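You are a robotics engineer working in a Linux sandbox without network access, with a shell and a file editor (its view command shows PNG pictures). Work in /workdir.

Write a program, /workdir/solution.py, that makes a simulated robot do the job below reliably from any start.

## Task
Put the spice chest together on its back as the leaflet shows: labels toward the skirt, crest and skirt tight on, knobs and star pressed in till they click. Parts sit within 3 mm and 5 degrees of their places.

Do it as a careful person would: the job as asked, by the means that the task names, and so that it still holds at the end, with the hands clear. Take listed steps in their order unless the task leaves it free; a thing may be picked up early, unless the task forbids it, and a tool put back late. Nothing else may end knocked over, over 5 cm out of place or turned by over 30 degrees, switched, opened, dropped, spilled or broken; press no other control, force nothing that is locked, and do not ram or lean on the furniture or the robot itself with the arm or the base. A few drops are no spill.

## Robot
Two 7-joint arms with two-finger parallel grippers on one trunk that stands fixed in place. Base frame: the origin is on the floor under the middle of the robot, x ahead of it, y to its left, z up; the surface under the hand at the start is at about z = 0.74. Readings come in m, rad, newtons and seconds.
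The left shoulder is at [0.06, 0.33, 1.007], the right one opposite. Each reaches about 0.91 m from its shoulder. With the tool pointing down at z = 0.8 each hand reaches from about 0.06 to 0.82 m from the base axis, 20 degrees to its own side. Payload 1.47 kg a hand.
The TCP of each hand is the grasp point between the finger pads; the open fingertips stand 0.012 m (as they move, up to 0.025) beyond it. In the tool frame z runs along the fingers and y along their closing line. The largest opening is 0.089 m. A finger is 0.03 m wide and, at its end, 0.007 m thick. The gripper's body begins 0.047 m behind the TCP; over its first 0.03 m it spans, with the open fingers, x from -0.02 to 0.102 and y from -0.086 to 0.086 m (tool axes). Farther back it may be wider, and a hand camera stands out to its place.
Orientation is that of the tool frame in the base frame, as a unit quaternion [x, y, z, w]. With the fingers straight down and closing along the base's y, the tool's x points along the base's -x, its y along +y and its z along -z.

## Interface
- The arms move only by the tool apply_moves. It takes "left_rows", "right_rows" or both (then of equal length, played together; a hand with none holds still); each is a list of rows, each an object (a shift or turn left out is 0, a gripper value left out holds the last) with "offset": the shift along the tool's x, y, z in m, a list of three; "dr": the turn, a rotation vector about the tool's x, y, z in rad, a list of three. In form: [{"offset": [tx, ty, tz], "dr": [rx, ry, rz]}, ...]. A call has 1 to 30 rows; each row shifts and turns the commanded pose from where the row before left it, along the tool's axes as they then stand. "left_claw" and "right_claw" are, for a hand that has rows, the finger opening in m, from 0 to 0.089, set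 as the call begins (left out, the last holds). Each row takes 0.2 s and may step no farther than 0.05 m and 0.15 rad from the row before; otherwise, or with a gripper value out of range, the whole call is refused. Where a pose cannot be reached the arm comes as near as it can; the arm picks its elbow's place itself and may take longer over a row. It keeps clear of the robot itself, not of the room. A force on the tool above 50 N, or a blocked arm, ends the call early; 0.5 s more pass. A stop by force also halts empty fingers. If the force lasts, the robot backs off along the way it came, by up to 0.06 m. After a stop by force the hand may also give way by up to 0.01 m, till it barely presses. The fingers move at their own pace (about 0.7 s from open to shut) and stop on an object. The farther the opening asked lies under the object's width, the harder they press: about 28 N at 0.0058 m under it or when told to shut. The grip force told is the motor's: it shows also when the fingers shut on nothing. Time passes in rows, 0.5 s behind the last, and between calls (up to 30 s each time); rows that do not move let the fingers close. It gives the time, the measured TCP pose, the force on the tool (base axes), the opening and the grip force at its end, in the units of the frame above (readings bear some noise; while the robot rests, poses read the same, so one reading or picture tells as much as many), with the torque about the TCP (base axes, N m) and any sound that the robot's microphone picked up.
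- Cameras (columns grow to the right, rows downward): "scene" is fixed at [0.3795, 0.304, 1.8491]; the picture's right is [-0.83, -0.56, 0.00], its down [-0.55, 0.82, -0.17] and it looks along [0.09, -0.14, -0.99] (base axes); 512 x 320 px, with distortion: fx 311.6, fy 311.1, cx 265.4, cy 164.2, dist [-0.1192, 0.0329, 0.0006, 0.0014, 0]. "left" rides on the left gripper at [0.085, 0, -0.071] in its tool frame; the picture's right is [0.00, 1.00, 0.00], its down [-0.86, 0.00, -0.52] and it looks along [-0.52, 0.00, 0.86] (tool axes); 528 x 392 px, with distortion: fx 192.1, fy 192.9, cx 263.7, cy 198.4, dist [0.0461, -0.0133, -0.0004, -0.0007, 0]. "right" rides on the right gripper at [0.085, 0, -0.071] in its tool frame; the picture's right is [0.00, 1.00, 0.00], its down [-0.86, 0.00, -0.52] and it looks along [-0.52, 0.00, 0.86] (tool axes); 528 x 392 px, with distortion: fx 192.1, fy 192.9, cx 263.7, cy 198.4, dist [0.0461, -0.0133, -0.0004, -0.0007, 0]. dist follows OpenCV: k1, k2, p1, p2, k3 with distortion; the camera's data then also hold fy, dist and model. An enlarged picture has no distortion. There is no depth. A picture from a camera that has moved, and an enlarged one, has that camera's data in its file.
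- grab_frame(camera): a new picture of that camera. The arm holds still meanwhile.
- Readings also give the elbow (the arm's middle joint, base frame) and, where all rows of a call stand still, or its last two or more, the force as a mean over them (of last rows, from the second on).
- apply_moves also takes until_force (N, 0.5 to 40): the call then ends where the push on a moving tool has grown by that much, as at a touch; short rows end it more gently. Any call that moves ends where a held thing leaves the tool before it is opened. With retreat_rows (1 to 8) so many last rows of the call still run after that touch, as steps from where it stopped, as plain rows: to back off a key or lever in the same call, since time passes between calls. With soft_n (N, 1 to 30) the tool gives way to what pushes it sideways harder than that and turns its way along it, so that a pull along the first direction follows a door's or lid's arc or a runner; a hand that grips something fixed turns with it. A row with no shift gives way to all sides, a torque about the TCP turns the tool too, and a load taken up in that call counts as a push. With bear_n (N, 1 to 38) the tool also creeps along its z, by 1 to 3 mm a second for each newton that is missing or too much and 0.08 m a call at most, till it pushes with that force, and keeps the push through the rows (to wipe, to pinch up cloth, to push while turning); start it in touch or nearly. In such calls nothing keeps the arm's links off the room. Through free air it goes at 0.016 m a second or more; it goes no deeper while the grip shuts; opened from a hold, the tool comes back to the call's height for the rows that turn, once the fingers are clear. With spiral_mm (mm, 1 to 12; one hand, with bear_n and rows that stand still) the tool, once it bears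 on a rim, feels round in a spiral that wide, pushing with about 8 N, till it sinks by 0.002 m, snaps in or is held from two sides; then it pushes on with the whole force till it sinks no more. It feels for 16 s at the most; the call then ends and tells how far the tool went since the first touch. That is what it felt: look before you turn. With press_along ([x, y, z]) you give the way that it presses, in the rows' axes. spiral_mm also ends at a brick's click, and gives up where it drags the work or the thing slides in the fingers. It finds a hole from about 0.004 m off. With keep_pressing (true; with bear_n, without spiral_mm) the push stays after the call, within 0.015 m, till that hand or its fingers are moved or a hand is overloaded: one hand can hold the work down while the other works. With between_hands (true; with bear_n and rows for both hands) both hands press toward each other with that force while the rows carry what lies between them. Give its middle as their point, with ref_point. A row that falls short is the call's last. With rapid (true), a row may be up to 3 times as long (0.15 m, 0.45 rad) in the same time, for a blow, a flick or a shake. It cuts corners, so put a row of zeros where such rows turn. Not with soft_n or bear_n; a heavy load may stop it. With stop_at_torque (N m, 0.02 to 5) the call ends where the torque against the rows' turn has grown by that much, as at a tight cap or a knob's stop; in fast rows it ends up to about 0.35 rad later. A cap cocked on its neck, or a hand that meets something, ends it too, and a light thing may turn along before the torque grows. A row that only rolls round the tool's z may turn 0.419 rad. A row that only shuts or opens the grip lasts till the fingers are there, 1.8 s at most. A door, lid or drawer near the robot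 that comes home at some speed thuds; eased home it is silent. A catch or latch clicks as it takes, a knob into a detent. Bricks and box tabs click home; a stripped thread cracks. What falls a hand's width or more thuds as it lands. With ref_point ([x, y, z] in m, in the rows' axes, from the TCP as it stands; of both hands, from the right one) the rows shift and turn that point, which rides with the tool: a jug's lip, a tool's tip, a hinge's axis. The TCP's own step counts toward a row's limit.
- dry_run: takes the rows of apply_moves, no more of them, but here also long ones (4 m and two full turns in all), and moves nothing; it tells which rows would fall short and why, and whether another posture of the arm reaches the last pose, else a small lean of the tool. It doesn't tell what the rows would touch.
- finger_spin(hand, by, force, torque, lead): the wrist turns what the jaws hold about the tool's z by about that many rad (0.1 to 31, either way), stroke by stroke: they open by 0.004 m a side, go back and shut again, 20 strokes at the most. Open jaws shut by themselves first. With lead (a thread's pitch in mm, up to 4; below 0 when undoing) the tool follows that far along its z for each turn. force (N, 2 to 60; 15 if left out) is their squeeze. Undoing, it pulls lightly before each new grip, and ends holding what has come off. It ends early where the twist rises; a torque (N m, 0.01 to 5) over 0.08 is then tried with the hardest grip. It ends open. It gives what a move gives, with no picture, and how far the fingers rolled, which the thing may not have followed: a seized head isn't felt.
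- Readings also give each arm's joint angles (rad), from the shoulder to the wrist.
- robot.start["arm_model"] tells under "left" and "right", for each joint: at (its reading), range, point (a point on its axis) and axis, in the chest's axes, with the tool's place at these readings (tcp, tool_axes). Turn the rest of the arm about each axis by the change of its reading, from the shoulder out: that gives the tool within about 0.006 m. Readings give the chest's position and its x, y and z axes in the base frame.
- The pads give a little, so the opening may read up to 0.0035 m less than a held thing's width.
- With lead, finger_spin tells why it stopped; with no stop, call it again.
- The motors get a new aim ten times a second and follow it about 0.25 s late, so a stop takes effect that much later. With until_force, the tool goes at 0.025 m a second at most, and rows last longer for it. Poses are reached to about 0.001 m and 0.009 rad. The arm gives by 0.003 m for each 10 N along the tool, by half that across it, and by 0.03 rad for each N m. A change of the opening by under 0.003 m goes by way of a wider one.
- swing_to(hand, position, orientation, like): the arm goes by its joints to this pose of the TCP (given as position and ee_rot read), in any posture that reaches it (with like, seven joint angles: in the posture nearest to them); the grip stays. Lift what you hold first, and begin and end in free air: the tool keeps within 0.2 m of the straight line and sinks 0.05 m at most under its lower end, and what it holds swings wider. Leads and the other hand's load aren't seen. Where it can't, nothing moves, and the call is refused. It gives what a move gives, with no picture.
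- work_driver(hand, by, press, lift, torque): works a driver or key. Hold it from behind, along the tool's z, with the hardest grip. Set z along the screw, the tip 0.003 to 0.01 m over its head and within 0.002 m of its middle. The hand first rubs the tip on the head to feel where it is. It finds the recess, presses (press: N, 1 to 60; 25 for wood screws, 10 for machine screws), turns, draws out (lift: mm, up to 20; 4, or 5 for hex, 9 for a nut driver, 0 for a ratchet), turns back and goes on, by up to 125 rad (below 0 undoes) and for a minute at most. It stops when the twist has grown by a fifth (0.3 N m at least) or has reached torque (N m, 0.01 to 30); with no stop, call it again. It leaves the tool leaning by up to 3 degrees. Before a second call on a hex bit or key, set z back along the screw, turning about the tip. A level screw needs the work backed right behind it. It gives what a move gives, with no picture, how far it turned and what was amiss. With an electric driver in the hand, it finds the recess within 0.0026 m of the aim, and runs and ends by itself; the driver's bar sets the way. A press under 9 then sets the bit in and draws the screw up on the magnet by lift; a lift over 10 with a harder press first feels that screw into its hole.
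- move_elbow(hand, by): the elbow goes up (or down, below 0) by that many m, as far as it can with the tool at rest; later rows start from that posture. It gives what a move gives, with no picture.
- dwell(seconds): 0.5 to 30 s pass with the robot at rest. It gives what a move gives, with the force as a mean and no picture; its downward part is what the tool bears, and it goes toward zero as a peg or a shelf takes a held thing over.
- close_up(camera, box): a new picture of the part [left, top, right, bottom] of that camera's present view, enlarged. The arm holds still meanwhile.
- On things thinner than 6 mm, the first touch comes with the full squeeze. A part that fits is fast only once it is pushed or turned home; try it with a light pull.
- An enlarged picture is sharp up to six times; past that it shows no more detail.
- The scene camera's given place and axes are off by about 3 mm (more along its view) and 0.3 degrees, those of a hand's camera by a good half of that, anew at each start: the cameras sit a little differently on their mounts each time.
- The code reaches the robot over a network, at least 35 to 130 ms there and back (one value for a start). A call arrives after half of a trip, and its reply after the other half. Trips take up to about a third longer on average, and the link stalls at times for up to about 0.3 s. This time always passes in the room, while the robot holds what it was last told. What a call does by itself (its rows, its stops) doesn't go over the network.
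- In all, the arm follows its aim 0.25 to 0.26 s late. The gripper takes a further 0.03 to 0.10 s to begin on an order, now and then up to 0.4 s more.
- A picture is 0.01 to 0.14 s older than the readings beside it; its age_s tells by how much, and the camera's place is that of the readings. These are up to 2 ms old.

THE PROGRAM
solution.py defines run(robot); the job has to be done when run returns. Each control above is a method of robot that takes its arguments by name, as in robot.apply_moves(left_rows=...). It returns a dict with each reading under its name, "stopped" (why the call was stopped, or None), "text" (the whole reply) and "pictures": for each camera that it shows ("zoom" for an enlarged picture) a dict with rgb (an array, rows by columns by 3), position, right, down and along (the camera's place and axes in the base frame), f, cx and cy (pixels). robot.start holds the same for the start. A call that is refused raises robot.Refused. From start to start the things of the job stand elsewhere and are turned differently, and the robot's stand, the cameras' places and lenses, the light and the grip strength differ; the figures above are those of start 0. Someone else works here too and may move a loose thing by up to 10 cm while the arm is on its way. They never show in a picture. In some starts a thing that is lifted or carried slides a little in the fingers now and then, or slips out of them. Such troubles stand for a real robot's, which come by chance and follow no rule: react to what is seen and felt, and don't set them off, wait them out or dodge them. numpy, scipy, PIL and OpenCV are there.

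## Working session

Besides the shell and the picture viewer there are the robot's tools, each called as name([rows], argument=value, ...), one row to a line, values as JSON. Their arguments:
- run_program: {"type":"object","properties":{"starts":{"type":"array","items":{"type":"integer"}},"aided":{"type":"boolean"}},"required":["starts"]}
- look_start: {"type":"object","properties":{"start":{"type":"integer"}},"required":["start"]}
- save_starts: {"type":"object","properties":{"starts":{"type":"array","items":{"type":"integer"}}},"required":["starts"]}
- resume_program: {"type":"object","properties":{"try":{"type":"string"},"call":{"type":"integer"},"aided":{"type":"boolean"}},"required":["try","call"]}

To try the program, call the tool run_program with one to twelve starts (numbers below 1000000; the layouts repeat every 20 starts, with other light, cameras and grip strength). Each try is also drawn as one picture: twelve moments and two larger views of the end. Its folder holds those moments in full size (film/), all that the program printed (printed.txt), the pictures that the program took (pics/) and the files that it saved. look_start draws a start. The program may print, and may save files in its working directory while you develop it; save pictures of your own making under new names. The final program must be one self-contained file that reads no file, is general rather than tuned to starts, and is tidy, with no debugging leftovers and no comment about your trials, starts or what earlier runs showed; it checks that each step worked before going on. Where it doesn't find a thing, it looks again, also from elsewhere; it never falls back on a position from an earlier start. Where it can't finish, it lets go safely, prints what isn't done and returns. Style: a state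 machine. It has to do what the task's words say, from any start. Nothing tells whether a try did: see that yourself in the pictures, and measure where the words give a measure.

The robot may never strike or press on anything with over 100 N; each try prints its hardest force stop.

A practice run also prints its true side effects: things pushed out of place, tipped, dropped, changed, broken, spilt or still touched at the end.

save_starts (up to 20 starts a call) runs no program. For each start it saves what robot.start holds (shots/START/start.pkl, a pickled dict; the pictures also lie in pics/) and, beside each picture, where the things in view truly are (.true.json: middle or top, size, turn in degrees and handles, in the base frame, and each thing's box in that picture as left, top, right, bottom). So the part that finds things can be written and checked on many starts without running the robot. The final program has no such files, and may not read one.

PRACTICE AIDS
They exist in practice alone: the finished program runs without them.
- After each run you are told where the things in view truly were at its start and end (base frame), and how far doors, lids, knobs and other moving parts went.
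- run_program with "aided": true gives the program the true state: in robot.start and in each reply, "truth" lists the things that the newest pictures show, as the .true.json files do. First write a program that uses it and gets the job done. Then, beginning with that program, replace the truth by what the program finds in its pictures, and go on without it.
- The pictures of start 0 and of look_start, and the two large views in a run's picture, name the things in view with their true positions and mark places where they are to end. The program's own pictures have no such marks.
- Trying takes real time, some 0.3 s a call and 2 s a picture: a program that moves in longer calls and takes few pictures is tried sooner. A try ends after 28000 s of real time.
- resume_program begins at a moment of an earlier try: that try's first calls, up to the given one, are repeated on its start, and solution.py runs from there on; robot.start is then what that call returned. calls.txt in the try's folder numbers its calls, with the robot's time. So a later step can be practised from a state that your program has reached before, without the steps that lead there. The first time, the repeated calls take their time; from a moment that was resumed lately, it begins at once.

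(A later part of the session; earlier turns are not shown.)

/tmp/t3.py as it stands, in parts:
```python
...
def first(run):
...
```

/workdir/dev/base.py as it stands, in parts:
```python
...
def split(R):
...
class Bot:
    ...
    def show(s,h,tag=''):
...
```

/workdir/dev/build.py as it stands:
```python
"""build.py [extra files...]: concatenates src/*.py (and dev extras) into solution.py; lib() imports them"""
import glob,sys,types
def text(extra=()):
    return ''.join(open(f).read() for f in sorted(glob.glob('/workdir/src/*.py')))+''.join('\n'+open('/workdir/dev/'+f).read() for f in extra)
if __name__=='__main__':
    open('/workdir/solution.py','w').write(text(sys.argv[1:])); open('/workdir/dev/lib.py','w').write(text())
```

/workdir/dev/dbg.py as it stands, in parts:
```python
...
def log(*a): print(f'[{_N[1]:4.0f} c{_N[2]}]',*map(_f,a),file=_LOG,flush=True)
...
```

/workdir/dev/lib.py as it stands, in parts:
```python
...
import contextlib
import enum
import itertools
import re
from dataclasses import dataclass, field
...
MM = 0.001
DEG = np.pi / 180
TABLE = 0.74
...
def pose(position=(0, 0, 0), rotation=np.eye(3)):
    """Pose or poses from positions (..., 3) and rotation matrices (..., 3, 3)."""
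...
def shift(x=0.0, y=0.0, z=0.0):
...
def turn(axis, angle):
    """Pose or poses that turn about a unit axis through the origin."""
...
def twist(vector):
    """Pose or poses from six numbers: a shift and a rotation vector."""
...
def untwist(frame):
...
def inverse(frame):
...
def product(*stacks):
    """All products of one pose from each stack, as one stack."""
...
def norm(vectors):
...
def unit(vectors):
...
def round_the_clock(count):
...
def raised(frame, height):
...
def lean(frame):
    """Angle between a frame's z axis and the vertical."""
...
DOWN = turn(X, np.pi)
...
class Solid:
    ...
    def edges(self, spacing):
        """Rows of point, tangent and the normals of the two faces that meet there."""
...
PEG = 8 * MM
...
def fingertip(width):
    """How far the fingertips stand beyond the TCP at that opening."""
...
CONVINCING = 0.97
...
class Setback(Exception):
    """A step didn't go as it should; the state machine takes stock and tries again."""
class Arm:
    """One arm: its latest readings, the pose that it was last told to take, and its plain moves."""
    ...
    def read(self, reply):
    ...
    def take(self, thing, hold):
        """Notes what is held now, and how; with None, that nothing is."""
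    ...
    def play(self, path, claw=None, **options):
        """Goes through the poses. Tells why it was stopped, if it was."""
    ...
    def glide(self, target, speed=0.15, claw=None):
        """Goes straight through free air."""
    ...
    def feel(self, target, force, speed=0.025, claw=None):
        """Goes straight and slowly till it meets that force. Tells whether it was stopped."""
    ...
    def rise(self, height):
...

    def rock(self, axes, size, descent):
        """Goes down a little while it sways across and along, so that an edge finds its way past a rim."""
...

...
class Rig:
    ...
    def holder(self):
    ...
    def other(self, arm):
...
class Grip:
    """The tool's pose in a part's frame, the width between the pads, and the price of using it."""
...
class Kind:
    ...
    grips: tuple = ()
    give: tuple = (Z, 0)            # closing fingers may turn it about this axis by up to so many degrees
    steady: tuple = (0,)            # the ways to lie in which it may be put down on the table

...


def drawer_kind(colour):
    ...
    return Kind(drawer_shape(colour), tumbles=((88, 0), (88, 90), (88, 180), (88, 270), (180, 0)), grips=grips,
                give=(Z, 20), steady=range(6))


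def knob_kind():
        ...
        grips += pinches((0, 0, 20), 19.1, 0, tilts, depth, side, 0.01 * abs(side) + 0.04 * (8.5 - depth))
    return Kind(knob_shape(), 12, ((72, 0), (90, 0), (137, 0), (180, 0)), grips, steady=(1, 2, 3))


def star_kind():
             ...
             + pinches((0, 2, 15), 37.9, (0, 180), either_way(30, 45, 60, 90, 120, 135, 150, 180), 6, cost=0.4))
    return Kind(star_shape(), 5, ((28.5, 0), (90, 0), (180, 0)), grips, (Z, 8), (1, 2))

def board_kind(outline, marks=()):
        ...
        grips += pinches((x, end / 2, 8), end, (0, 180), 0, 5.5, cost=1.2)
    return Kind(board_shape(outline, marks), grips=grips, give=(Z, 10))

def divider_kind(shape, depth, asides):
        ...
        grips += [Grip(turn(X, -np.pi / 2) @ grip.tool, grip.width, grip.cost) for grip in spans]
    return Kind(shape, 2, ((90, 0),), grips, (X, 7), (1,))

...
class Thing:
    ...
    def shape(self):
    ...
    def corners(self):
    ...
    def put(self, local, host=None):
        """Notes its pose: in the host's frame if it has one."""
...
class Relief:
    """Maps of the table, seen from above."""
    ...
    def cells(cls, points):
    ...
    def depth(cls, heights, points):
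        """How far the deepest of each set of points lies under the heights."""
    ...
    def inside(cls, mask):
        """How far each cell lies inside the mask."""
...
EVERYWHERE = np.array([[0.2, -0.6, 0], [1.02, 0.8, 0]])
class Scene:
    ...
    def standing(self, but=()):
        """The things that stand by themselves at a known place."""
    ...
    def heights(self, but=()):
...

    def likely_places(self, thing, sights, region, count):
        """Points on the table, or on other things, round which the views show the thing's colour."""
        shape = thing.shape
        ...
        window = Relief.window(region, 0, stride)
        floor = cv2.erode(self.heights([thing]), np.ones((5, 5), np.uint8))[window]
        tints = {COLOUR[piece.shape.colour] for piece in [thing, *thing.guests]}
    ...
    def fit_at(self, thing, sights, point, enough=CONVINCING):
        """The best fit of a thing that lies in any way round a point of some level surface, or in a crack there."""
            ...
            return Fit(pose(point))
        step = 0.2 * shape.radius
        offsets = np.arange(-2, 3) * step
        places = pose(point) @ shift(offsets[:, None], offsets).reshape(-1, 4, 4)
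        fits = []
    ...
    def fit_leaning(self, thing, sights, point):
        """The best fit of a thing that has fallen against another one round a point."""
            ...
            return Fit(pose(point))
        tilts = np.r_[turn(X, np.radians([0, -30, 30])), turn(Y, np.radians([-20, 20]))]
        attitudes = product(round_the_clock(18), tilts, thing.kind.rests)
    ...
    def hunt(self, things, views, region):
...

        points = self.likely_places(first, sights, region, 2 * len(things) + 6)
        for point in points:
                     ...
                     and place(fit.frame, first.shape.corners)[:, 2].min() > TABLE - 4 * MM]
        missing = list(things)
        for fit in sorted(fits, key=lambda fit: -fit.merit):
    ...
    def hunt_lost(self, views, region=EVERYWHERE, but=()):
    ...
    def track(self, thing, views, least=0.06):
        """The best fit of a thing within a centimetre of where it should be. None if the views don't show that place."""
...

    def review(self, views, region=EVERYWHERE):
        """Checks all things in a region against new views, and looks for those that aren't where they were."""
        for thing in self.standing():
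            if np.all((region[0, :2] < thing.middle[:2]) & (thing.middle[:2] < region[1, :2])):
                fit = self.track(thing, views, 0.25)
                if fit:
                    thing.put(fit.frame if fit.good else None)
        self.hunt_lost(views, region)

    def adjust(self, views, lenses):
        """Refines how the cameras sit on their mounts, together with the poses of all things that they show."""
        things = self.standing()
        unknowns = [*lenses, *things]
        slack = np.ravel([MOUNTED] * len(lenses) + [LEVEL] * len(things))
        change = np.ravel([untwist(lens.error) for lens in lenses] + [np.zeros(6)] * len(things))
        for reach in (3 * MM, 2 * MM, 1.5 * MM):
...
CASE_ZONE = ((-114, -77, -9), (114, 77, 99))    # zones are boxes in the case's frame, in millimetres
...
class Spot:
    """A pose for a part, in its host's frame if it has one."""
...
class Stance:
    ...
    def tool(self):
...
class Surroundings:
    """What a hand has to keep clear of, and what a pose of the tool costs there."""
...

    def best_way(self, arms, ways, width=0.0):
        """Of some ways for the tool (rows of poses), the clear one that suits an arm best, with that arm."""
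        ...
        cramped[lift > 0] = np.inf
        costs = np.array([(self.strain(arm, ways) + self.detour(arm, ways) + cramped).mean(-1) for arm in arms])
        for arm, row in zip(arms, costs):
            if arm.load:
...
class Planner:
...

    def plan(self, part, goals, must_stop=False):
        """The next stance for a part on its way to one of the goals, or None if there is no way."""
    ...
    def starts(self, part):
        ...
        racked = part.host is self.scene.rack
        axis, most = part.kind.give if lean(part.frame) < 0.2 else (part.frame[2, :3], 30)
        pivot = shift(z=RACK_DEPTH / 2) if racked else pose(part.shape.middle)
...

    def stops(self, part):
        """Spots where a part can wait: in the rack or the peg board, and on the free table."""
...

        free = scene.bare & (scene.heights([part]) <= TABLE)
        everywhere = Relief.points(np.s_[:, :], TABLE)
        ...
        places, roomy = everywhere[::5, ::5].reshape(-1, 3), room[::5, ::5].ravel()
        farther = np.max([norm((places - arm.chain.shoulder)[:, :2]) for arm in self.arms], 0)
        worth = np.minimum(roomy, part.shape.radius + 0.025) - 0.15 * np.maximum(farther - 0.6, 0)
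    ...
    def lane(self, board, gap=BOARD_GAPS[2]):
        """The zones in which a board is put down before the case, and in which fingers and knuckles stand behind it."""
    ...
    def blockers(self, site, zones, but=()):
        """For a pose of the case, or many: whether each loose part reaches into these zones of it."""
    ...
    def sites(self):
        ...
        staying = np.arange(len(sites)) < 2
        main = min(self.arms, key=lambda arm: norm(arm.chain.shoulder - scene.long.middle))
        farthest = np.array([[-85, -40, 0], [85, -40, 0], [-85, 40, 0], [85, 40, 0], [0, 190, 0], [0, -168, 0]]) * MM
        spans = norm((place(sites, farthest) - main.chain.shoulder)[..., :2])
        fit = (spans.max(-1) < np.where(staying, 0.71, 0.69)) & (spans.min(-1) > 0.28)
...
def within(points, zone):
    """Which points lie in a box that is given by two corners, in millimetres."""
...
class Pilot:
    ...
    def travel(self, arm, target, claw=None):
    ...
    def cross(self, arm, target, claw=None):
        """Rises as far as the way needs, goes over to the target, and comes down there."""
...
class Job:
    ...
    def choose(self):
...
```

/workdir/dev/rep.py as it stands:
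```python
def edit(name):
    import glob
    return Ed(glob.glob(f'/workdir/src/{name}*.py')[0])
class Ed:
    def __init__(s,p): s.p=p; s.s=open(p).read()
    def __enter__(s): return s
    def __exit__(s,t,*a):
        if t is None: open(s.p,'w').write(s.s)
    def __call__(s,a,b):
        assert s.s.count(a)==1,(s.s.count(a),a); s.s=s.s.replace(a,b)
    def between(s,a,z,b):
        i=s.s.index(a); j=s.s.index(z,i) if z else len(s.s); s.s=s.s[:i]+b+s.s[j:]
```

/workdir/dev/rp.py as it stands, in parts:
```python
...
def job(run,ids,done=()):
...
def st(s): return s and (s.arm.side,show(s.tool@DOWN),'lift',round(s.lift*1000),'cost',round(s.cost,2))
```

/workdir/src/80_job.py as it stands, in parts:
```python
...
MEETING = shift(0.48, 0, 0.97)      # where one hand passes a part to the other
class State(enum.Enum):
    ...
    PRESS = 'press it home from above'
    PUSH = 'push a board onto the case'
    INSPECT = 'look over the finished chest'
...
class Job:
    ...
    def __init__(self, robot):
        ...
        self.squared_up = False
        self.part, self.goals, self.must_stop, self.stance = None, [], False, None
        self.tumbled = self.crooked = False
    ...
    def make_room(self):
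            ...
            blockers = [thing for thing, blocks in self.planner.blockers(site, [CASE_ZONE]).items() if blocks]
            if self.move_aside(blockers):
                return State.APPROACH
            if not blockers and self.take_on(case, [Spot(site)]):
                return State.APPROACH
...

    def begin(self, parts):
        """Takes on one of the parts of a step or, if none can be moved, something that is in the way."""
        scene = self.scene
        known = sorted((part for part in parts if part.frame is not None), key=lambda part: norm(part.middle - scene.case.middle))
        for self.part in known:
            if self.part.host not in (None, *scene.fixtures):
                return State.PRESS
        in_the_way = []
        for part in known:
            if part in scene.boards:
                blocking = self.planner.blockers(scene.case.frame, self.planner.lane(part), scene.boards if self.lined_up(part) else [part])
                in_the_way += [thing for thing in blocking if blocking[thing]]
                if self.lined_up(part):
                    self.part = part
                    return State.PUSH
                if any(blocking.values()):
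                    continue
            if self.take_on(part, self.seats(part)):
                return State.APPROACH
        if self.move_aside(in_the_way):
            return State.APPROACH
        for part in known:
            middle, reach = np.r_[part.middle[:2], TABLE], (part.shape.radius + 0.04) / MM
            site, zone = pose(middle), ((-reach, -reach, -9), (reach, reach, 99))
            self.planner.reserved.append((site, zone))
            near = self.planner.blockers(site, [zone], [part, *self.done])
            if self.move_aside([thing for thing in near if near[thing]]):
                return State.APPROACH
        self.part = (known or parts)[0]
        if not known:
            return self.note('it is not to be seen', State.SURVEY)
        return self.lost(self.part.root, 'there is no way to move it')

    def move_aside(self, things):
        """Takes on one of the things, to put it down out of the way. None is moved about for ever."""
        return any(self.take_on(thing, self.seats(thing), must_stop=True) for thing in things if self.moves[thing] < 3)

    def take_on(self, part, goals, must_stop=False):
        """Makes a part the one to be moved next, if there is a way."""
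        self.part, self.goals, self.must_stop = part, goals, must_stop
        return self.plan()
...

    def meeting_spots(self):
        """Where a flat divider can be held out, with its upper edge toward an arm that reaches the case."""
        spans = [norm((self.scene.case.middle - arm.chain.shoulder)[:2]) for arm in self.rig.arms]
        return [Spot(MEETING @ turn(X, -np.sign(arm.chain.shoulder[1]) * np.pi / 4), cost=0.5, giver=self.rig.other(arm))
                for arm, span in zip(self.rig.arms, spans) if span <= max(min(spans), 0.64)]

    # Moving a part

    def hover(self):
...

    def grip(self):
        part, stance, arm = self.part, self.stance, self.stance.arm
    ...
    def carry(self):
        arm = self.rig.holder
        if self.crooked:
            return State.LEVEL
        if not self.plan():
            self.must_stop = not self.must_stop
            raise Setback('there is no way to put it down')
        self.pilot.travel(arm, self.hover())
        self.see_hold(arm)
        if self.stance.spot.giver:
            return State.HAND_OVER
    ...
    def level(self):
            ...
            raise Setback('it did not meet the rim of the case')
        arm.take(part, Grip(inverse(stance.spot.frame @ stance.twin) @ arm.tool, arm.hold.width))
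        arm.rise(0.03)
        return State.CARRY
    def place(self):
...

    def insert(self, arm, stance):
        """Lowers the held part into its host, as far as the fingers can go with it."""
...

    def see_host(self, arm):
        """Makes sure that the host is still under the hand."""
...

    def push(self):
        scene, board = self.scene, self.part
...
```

View /tmp/a.png

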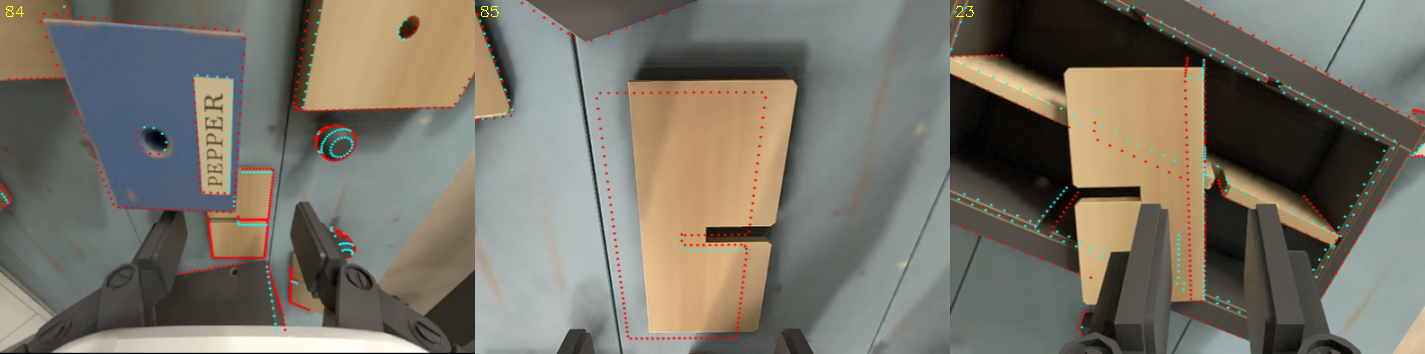

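```bash
cd /workdir && cat > /tmp/e.py <<'EOF'
import sys; sys.path.insert(0,'/workdir/dev')
from rep import edit
with edit('50') as r:
    r.between('    def rock(','    def grip(','''    def rock(self, goal, axes, size):
        """Goes to a pose close by in a sway that dies away, so that an edge finds its way past a rim."""
        share = np.arange(1, 31) / 30
        sway = np.sin(np.outer(share, [10 * np.pi, 8 * np.pi, 0])) * size * np.minimum(4 * (1 - share), 1)[:, None]
        rest = np.outer(np.maximum(1 - 1.3 * share, 0), self.aim[:3, 3] - goal[:3, 3])
        self.play(pose(sway @ axes.T + rest) @ goal, until_force=18)

''')
with edit('55') as r:
    r('''    give: tuple = (Z, 0)            # closing fingers may turn it about this axis by up to so many degrees
''','''    give: tuple = (Z, 0, 0)         # closing fingers may turn it about this axis by so many degrees; lying, by so many
''')
    r("give=(Z, 20)","give=(Z, 20, 30)")
    r("grips, steady=(1, 2, 3))","grips, (Z, 0, 30), (1, 2, 3))")
    r("grips, (Z, 8), (1, 2))","grips, (Z, 8, 30), (1, 2))")
    r("give=(Z, 10))","give=(Z, 10, 0))")
    r("grips, (X, 7), (1,))","grips, (X, 7, 0), (1,))")
with edit('60') as r:
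    r('''    def likely_places(self, thing, sights, region, count):
        """Points on the table, or on other things, round which the views show the thing's colour."""''',
'''    def likely_places(self, thing, sights, region, heights, count):
        """Points on top of the heights round which the views show the thing's colour."""''')
    r("cv2.erode(self.heights([thing]), np.ones","cv2.erode(heights, np.ones")
    r.between("        tilts = np.r_[turn(X","        step = 0.2 * shape.radius\n        offsets = np.arange(-2, 3) * step\n        poses",'''        rolls = np.arange(-150, 181, 30) if thing.kind.tumbles else np.arange(-90, 91, 30)
        attitudes = product(round_the_clock(18), turn(Y, np.radians([-20, 0, 20])), turn(X, rolls * DEG),
                            round_the_clock(4)[:2 if thing in self.drawers else 1])
        hearts, soles = place(attitudes, shape.heart[None])[:, 0], place(attitudes, shape.corners)[..., 2].min(-1)
''')
    r.between("        points = self.likely_places(first","        missing = list(things)",'''        count, fallen = 2 * len(things) + 6, any(thing.handled for thing in things) and first not in self.knobs
        points = list(self.likely_places(first, sights, region, heights, count))
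        if fallen:
            lids = cv2.morphologyEx(heights, cv2.MORPH_CLOSE, np.ones((55, 55), np.uint8))
            points[:0] = [point for point in self.likely_places(first, sights, region, lids, 2)
                          if point[2] > TABLE + 0.05]
        for point in points:
            fits += filter(outside_others, [self.fit_at(first, sights, point)])
            if sum(fit.merit > CONVINCING for fit in fits) == len(things):
                break
        if fallen and all(fit.outline < 0.8 for fit in fits):
            leaning = filter(outside_others, [self.fit_leaning(first, sights, point) for point in points[:4]])
            fits += [fit for fit in leaning if fit.outline > 0.68 and fit.merit > CONVINCING
                     and place(fit.frame, first.shape.corners)[:, 2].min() > TABLE - 4 * MM]
''')
    r.between("    def review(","    def adjust(",'''    def review(self, views, region=EVERYWHERE):
        """Checks all things in a region against new views, and looks for those that aren't where they were.

        A part that has fallen comes first, since it may hide others.
        """
        self.hunt_lost(views, region, [thing for thing in self.things if not thing.handled])
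        fallen = [thing for thing in self.things if thing.handled and thing.frame is None]
        for thing in self.standing():
            if np.all((region[0, :2] < thing.middle[:2]) & (thing.middle[:2] < region[1, :2])):
                fit = self.track(thing, views, 0.25)
                if fit:
                    thing.put(fit.frame if fit.good or (fallen and fit.merit > 0.55) else None)
        self.hunt_lost(views, region)

''')
with edit('65') as r:
    r('''    def best_way(self, arms, ways, width=0.0):''','''    def best_way(self, arms, ways, width=0.0, fees=0.0):''')
    r('''cramped).mean(-1) for arm in arms])
''','''cramped).mean(-1) for arm in arms]) + fees
''')
    r("axis, most = part.kind.give if lean(part.frame) < 0.2 else (part.frame[2, :3], 30)",
      "axis, most = part.kind.give[:2] if lean(part.frame) < 0.2 else (part.frame[2, :3], part.kind.give[2])")
    r.between("        free = scene.bare & (scene.heights([part])","        farther =",'''        room = self.room(part)
        places, roomy = Relief.points(np.s_[::5, ::5], TABLE).reshape(-1, 3), room[::5, ::5].ravel()
''')
    r('''    def stops(self, part):''','''    def room(self, part):
        """A map of how far the table is free for a part."""
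        free = self.scene.bare & (self.scene.heights([part]) <= TABLE)
        tops = Relief.points(np.s_[:, :], TABLE + part.shape.corners[:, 2].max())
        for frame, zone in self.reserved if part not in self.scene.dividers else []:
            free &= ~within(place(inverse(frame), tops), zone)
        return Relief.inside(free)

    def shove(self, part):
        """The arm, and the way of its shut fingers, to push a part toward free table. None if there is no way."""
        scene, room = self.scene, self.room(part)
        solid = cv2.erode(np.maximum(scene.heights([part]), scene.unknown), np.ones((5, 5), np.uint8))
        outline = place(part.frame, part.shape.edges[::2, 0])
        side = part.frame[:3, np.abs(part.frame[2, :2]).argmin()]
        level = max(part.middle[2] - 3 * MM, TABLE + 1.5 * MM) + fingertip(0)
        ways, fees = [], []
        for heading in product(shift(*part.middle[:2], level), turn(Z, np.arctan2(side[1], side[0])),
                               round_the_clock(4), turn(Z, np.radians([0, -20, 20]))):
            ahead, aside, _ = place(inverse(heading), outline).T
            touch = ahead[np.abs(aside) < 0.02].min() - 12 * MM
            for distance in np.arange(1, 11) * 0.01:
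                moved = outline + distance * heading[:3, 0]
                if Relief.depth(solid, moved) > 3 * MM:
                    break
                if distance > 0.035 and scene.bare[Relief.cells(moved)].all():
                    points = shift(touch + np.array([-0.014, -0.014, distance]), 0, [0.06, 0, 0])
                    ways += list(heading @ points @ round_the_clock(4)[:, None] @ DOWN)
                    fees += [3 * distance - 100 * np.minimum(room[Relief.cells(moved)], 0.03).mean()] * 4
        with contextlib.suppress(Setback):
            if ways:
                return Surroundings(scene, [part]).best_way(self.arms, np.array(ways), fees=np.array(fees))
        return None

    def stops(self, part):''')
with edit('80') as r:
    r('''    PUSH = 'push a board''','''    NUDGE = 'push free a part that cannot be gripped as it lies'
    PUSH = 'push a board''')
    r("self.part, self.goals, self.must_stop, self.stance = None, [], False, None","self.part = self.stance = self.shove = None\n        self.goals, self.must_stop = [], False")
    r('''            if self.move_aside(blockers):
                return State.APPROACH
''','''            if state := self.move_aside(blockers):
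                return state
''')
    r.between("    def begin(","    def take_on(",'''    def begin(self, parts):
        """Takes on one of the parts of a step or, if none can be moved, something that is in the way."""
        scene, case = self.scene, self.scene.case
        on_the_case = self.planner.blockers(case.frame, [CASE_ZONE], scene.boards)
        parts = [part for part in parts if part.handled and (part.frame is None or on_the_case.get(part))] or parts
        known = sorted((part for part in parts if part.frame is not None), key=lambda part: norm(part.middle - case.middle))
        if not known:
            self.part = parts[0]
            return self.note('it is not to be seen', State.SURVEY)
        for self.part in known:
            if self.part.host not in (None, *scene.fixtures):
                return State.PRESS
        in_the_way = []
        for part in known:
            if part in scene.boards:
                blocking = self.planner.blockers(case.frame, self.planner.lane(part), scene.boards if self.lined_up(part) else [part])
                in_the_way += [thing for thing in blocking if blocking[thing]]
                if self.lined_up(part):
                    self.part = part
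                    return State.PUSH
                if any(blocking.values()):
                    continue
            if self.take_on(part, self.seats(part)):
                return State.APPROACH
        return self.move_aside(in_the_way) or self.free(known)

    def free(self, parts):
        """Makes room round one of some parts that cannot be gripped, or pushes it away from its neighbours."""
        if state := self.shove_any([part for part in parts if part.handled]):
            return state
        for part in parts:
            middle, reach = np.r_[part.middle[:2], TABLE], (part.shape.radius + 0.04) / MM
            site, zone = pose(middle), ((-reach, -reach, -9), (reach, reach, 99))
            self.planner.reserved.append((site, zone))
            near = self.planner.blockers(site, [zone], [part, *self.done])
            if state := self.move_aside([thing for thing in near if near[thing]]):
                return state
            self.planner.reserved.pop()
        self.part = parts[0]
        return self.shove_any(parts) or self.lost(self.part.root, 'there is no way to move it')

    def move_aside(self, things):
        """Takes on one of the things, to get it out of the way. None is moved about for ever."""
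        things = [thing for thing in things if self.moves[thing] < 3]
        if any(self.take_on(thing, self.seats(thing), must_stop=True) for thing in things):
            return State.APPROACH
        return self.shove_any(things)

    def shove_any(self, things):
        for thing in things:
            self.shove = thing.host is None and self.planner.shove(thing)
            if self.shove:
                self.part = thing
                return State.NUDGE
        return None

''')
    r.between("    def meeting_spots(","    # Moving a part",'''    def meeting_spots(self):
        """Where a flat divider can be held out, with its upper edge toward an arm that reaches the case."""
        spans = {arm: norm((self.scene.case.middle - arm.chain.shoulder)[:2]) for arm in self.rig.arms}
        return [Spot(MEETING @ turn(X, -np.sign(arm.chain.shoulder[1]) * np.pi / 4),
                     cost=np.interp(span, (0.64, 0.74), (0.5, 4)), giver=self.rig.other(arm))
                for arm, span in spans.items() if span < 0.74]

''')
    r('''        arm.take(part, Grip(inverse(stance.spot.frame @ stance.twin) @ arm.tool, arm.hold.width))
''','''        resting = stance.spot.frame @ stance.twin
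        unfelt = twist(untwist(inverse(resting) @ part.frame) * (1, 1, 0, 1, 0, 1))
        arm.take(part, Grip(inverse(resting @ unfelt) @ arm.tool, arm.hold.width))
''')
    r.between("    def insert(","    def see_host(",'''    def lower(self, heights, force, speed=0.025):
        """Goes down to these heights over the spot, or till it meets that force. Tells the height reached."""
        arm, home = self.stance.arm, self.stance.tool
        if arm.feel(raised(home, np.array(heights)), force, speed):
            arm.aim = raised(home, arm.tool[2, 3] - home[2, 3])
        return arm.tool[2, 3] - home[2, 3]

    def rock(self, size, descent):
        arm, home = self.stance.arm, self.stance.tool
        arm.rock(raised(home, arm.aim[2, 3] - home[2, 3] - descent), self.stance.spot.frame[:3, :3], size)

    def insert(self, arm, stance):
        """Lowers the held part into its host, as far as the fingers can go with it."""
        spot, snug = stance.spot, self.part in self.scene.dividers
        leeway = 9 * MM if snug else 4.5 * MM
        met = self.lower([spot.depth + 12 * MM, spot.depth + 1.5 * MM], 5) > spot.depth + leeway + 2 * MM
        if met and not self.clicked:
            raise Setback('it met something above its place')
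        enough = stance.lift + leeway
        if snug:
            self.find_grooves(arm, stance)
            enough = max(enough, spot.depth / 2 + 4 * MM)
        force, speed = 9 if snug else 5, 0.025 if spot.depth > PEG else 0.008
        for size in (1.5 * MM, 2.5 * MM, 2.5 * MM, None):
            if self.clicked or self.lower([stance.lift or -1 * MM], force, speed) < enough or self.clicked:
                break
            if size is None:
                raise Setback('it does not go in')
            self.rock(size, 3 * MM)
        if not (snug or self.clicked):
            self.see_host(arm)

    def find_grooves(self, arm, stance):
        """Works both ends of a divider past the rim. It is drawn away from an end that catches."""
        across = stance.tool[:3, 1]
        self.rock(2.4 * MM, 7 * MM)
        for size in (3 * MM, 4 * MM):
            pitching = arm.torque @ across
            if abs(pitching) < 0.085 and arm.force[2] < 1.6:
                break
            away = pose(np.clip(pitching / 0.1, -1, 1) * 1.2 * MM * np.cross(across, Z))
            stance.grip = Grip(stance.grip.tool @ inverse(stance.tool) @ away @ stance.tool, stance.grip.width)
            self.rock(size, 0)
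        self.lower([stance.spot.depth - 12 * MM], 5, 0.012)
        if abs(arm.torque @ across) > 0.16:
            raise Setback('one end is caught on the rim')
        self.see_host(arm)

''')
    r('''    def push(self):''','''    def nudge(self):
        arm, (above, behind, end) = self.shove
        self.moves[self.part] += 1
        self.part.handled = True
        self.pilot.travel(arm, above, 0)
        if not arm.feel(behind, 4) or arm.tool[2, 3] < behind[2, 3] + 2.5 * MM:
            arm.feel(raised(end, arm.aim[2, 3] - end[2, 3]), 8)
            self.part.put(pose(arm.aim[:3, 3] - behind[:3, 3]) @ self.part.frame)
            arm.glide(pose(6 * MM * unit(behind[:3, 3] - end[:3, 3])) @ arm.aim)
        arm.rise(0.08)
        return self.lost(self.part, 'it had to be pushed free')

    def push(self):''')
    r('''        arm = self.rig.holder
        if arm and arm.width < arm.hold.width - 5 * MM:
            arm.take(None, None)
            arm.grip(Arm.WIDEST / 2)
            return self.lost(self.part, 'it has slipped out of the fingers')
        for arm in self.rig.arms:
            if arm.tool[2, 3] < TABLE + 0.15:
                arm.rise(0.05)
''','''        holder = self.rig.holder
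        slipped = holder and holder.width < holder.hold.width - 5 * MM
        if slipped:
            holder.take(None, None)
        for arm in self.rig.arms:
            if arm.tool[2, 3] < TABLE + 0.15:
                arm.rise(0.05)
        if slipped:
            holder.grip(Arm.WIDEST / 2)
            return self.lost(self.part, 'it has slipped out of the fingers')
''')
EOF
python /tmp/e.py && python dev/build.py && sed -n '/    def lined_up/,/    def is_on/p' src/80_job.py
```

```text
    def lined_up(self, board):
        if board.frame is None:
            return False
        along, gap, angle = self.board_offset(board)
        return abs(along) < 12 * MM and -6 * MM < gap < 65 * MM and abs(angle) < 8 * DEG

    def is_on(self, board, play):
```

```bash
cd /workdir && cat > /tmp/e.py <<'EOF'
import sys; sys.path.insert(0,'/workdir/dev')
from rep import edit
with edit('00') as r: r("import enum\n","import enum\nimport functools\n")
with edit('65') as r:
    r("        main = min(self.arms, key=lambda arm: norm(arm.chain.shoulder - scene.long.middle))\n","")
    r("- main.chain.shoulder","- self.main.chain.shoulder")
    r('''    def plan(self, part, goals''','''    @functools.cached_property
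    def main(self):
        """The arm that has to reach all of the chest: the one on the side of the dividers."""
        return min(self.arms, key=lambda arm: norm(arm.chain.shoulder - self.scene.long.middle))

    def plan(self, part, goals''')
with edit('80') as r:
    r("part.handled and (part.frame is None or on_the_case.get(part))","part.handled and on_the_case.get(part)")
    r('''        if board.frame is None:
            return False''','''        if board.frame is None or lean(board.frame) > 3 * DEG:
            return False''')
EOF
python /tmp/e.py && python dev/build.py && cat > /tmp/t8.py <<'EOF'
import sys; sys.path.insert(0,'/workdir/dev')
from rp import *
cases=[('022_start51',[46,47],'green',(644,329)),('022_start53',None,'crest',(468,388)),('022_start49',[21,22],'short',(639,270)),('022_start40',[16,17],'long',(674,444)),('022_start45',[42,43],'short',(660,470)),('022_start50',[21,22],'short',(560,530)),('021_start41',[19,20],'long',(680,420)),('022_start43',None,'long',(560,250))]
import re
for run,ids,name,xy in [cases[int(a)] for a in sys.argv[1].split(',')]:
    if ids is None:
        L=open(f'/workdir/runs/{run}/log.txt').read().split('HOOK drop')[0]; n=int(re.findall(r' v (\d+)',L)[-1]); ids=[n+1,n+2]
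    J,S,V=job(run,ids); t=[t for t in S.things if name in t.name and t.frame is None][0]; t.handled=True; t0=time.process_time()
    before=S.standing(); S.review(V,np.r_[xy,0]*MM+np.array([[-.17],[.17]]))
    tr=[(x['centre'],x['yaw'],x.get('tilt')) for x in V[-1].truth if name in x['name']]
    print(run,t.frame is not None and show(t.frame@pose(t.shape.middle)),tr,'lost',[x.name for x in before if x.frame is None],round(time.process_time()-t0))
    if t.frame is None: continue
    J.done|={x for x in S.shorts if x is not t and name=='short'}; t0=time.process_time()
    s=J.choose(); print('   ',s.name,J.part.name,st(J.stance) if s is State.APPROACH else J.shove and (J.shove[0].side,[show(w@DOWN) for w in J.shove[1][1:]]),round(time.process_time()-t0))
EOF
cd dev; (python /tmp/t8.py 0,1,2,3 > /tmp/o1 2>&1 & python /tmp/t8.py 4,5,6,7 >/tmp/o2 2>&1; wait); cat /tmp/o1 /tmp/o2
```

```text
022_start51 [643.0, 332.7, 837.5, 37.9, 3.4] [([0.643, 0.331, 0.836], 38.0, 0)] lost [] 6
    APPROACH green drawer ('left', [643.3, 330.4, 876.1, 37.9, 3.4], 'lift', 0, 'cost', np.float64(0.18)) 0
022_start53 [435.8, 360.6, 773.6, -10.9, 97.4] [([0.436, 0.363, 0.773], 169.0, 90)] lost [] 3
    APPROACH blue drawer ('left', [410.3, 411.4, 812.7, -90.6, 0.0], 'lift', 0, 'cost', np.float64(1.16)) 1
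022_start49 [604.2, 262.1, 805.1, -63.7, 90.0] [([0.604, 0.262, 0.805], -64.0, 90), ([0.71, 0.485, 0.776], -90.0, 0)] lost [] 1
    APPROACH short divider ('left', [588.2, 294.4, 825.3, 116.3, 0.0], 'lift', 0, 'cost', np.float64(2.04)) 0
022_start40 [748.5, 442.0, 743.2, 75.7, 90.0] [([0.749, 0.442, 0.743], -104.0, 90)] lost [] 1
    APPROACH long divider ('left', [735.7, 391.6, 763.4, 75.7, 0.0], 'lift', 0, 'cost', np.float64(2.98)) 0
022_start45 [627.3, 473.1, 750.0, -89.4, 90.0] [([0.626, 0.473, 0.747], -89.0, 99), ([0.71, 0.485, 0.776], -90.0, 0)] lost [] 5
    APPROACH short divider ('left', [627.8, 425.1, 770.2, 90.6, 0.0], 'lift', 0, 'cost', np.float64(2.46)) 0
022_start50 [495.6, 714.6, 743.0, 90.3, 90.0] [([0.519, 0.534, 0.752], -98.0, 69), ([0.61, 0.535, 0.776], -90.0, 0)] lost [] 4
    APPROACH short divider ('left', [495.9, 666.6, 763.2, 90.3, 0.0], 'lift', 0, 'cost', np.float64(3.88)) 0
021_start41 [693.6, 428.7, 773.2, 64.4, 12.6] [([0.694, 0.429, 0.772], -115.0, 13)] lost [] 3
    APPROACH long divider ('left', [688.7, 429.6, 795.3, -115.6, 12.6], 'lift', 0, 'cost', np.float64(0.12)) 0
022_start43 [548.1, 183.4, 807.7, 87.5, 22.3] [([0.548, 0.183, 0.807], -92.0, 23)] lost [] 5
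    NUDGE long divider ('left', [[580.7, 170.4, 828.9, -111.7, 0.0], [521.3, 194.1, 828.9, -111.7, 0.0]]) 0
```

```bash
cd /workdir && wc -l src/*
```

```text
    28 src/00_head.py
    91 src/10_geometry.py
    75 src/20_kinematics.py
   265 src/30_shapes.py
   327 src/40_vision.py
    64 src/45_calibration.py
   186 src/50_arm.py
   145 src/55_parts.py
   348 src/60_scene.py
   366 src/65_planner.py
    81 src/70_pilot.py
   695 src/80_job.py
  2671 total
```

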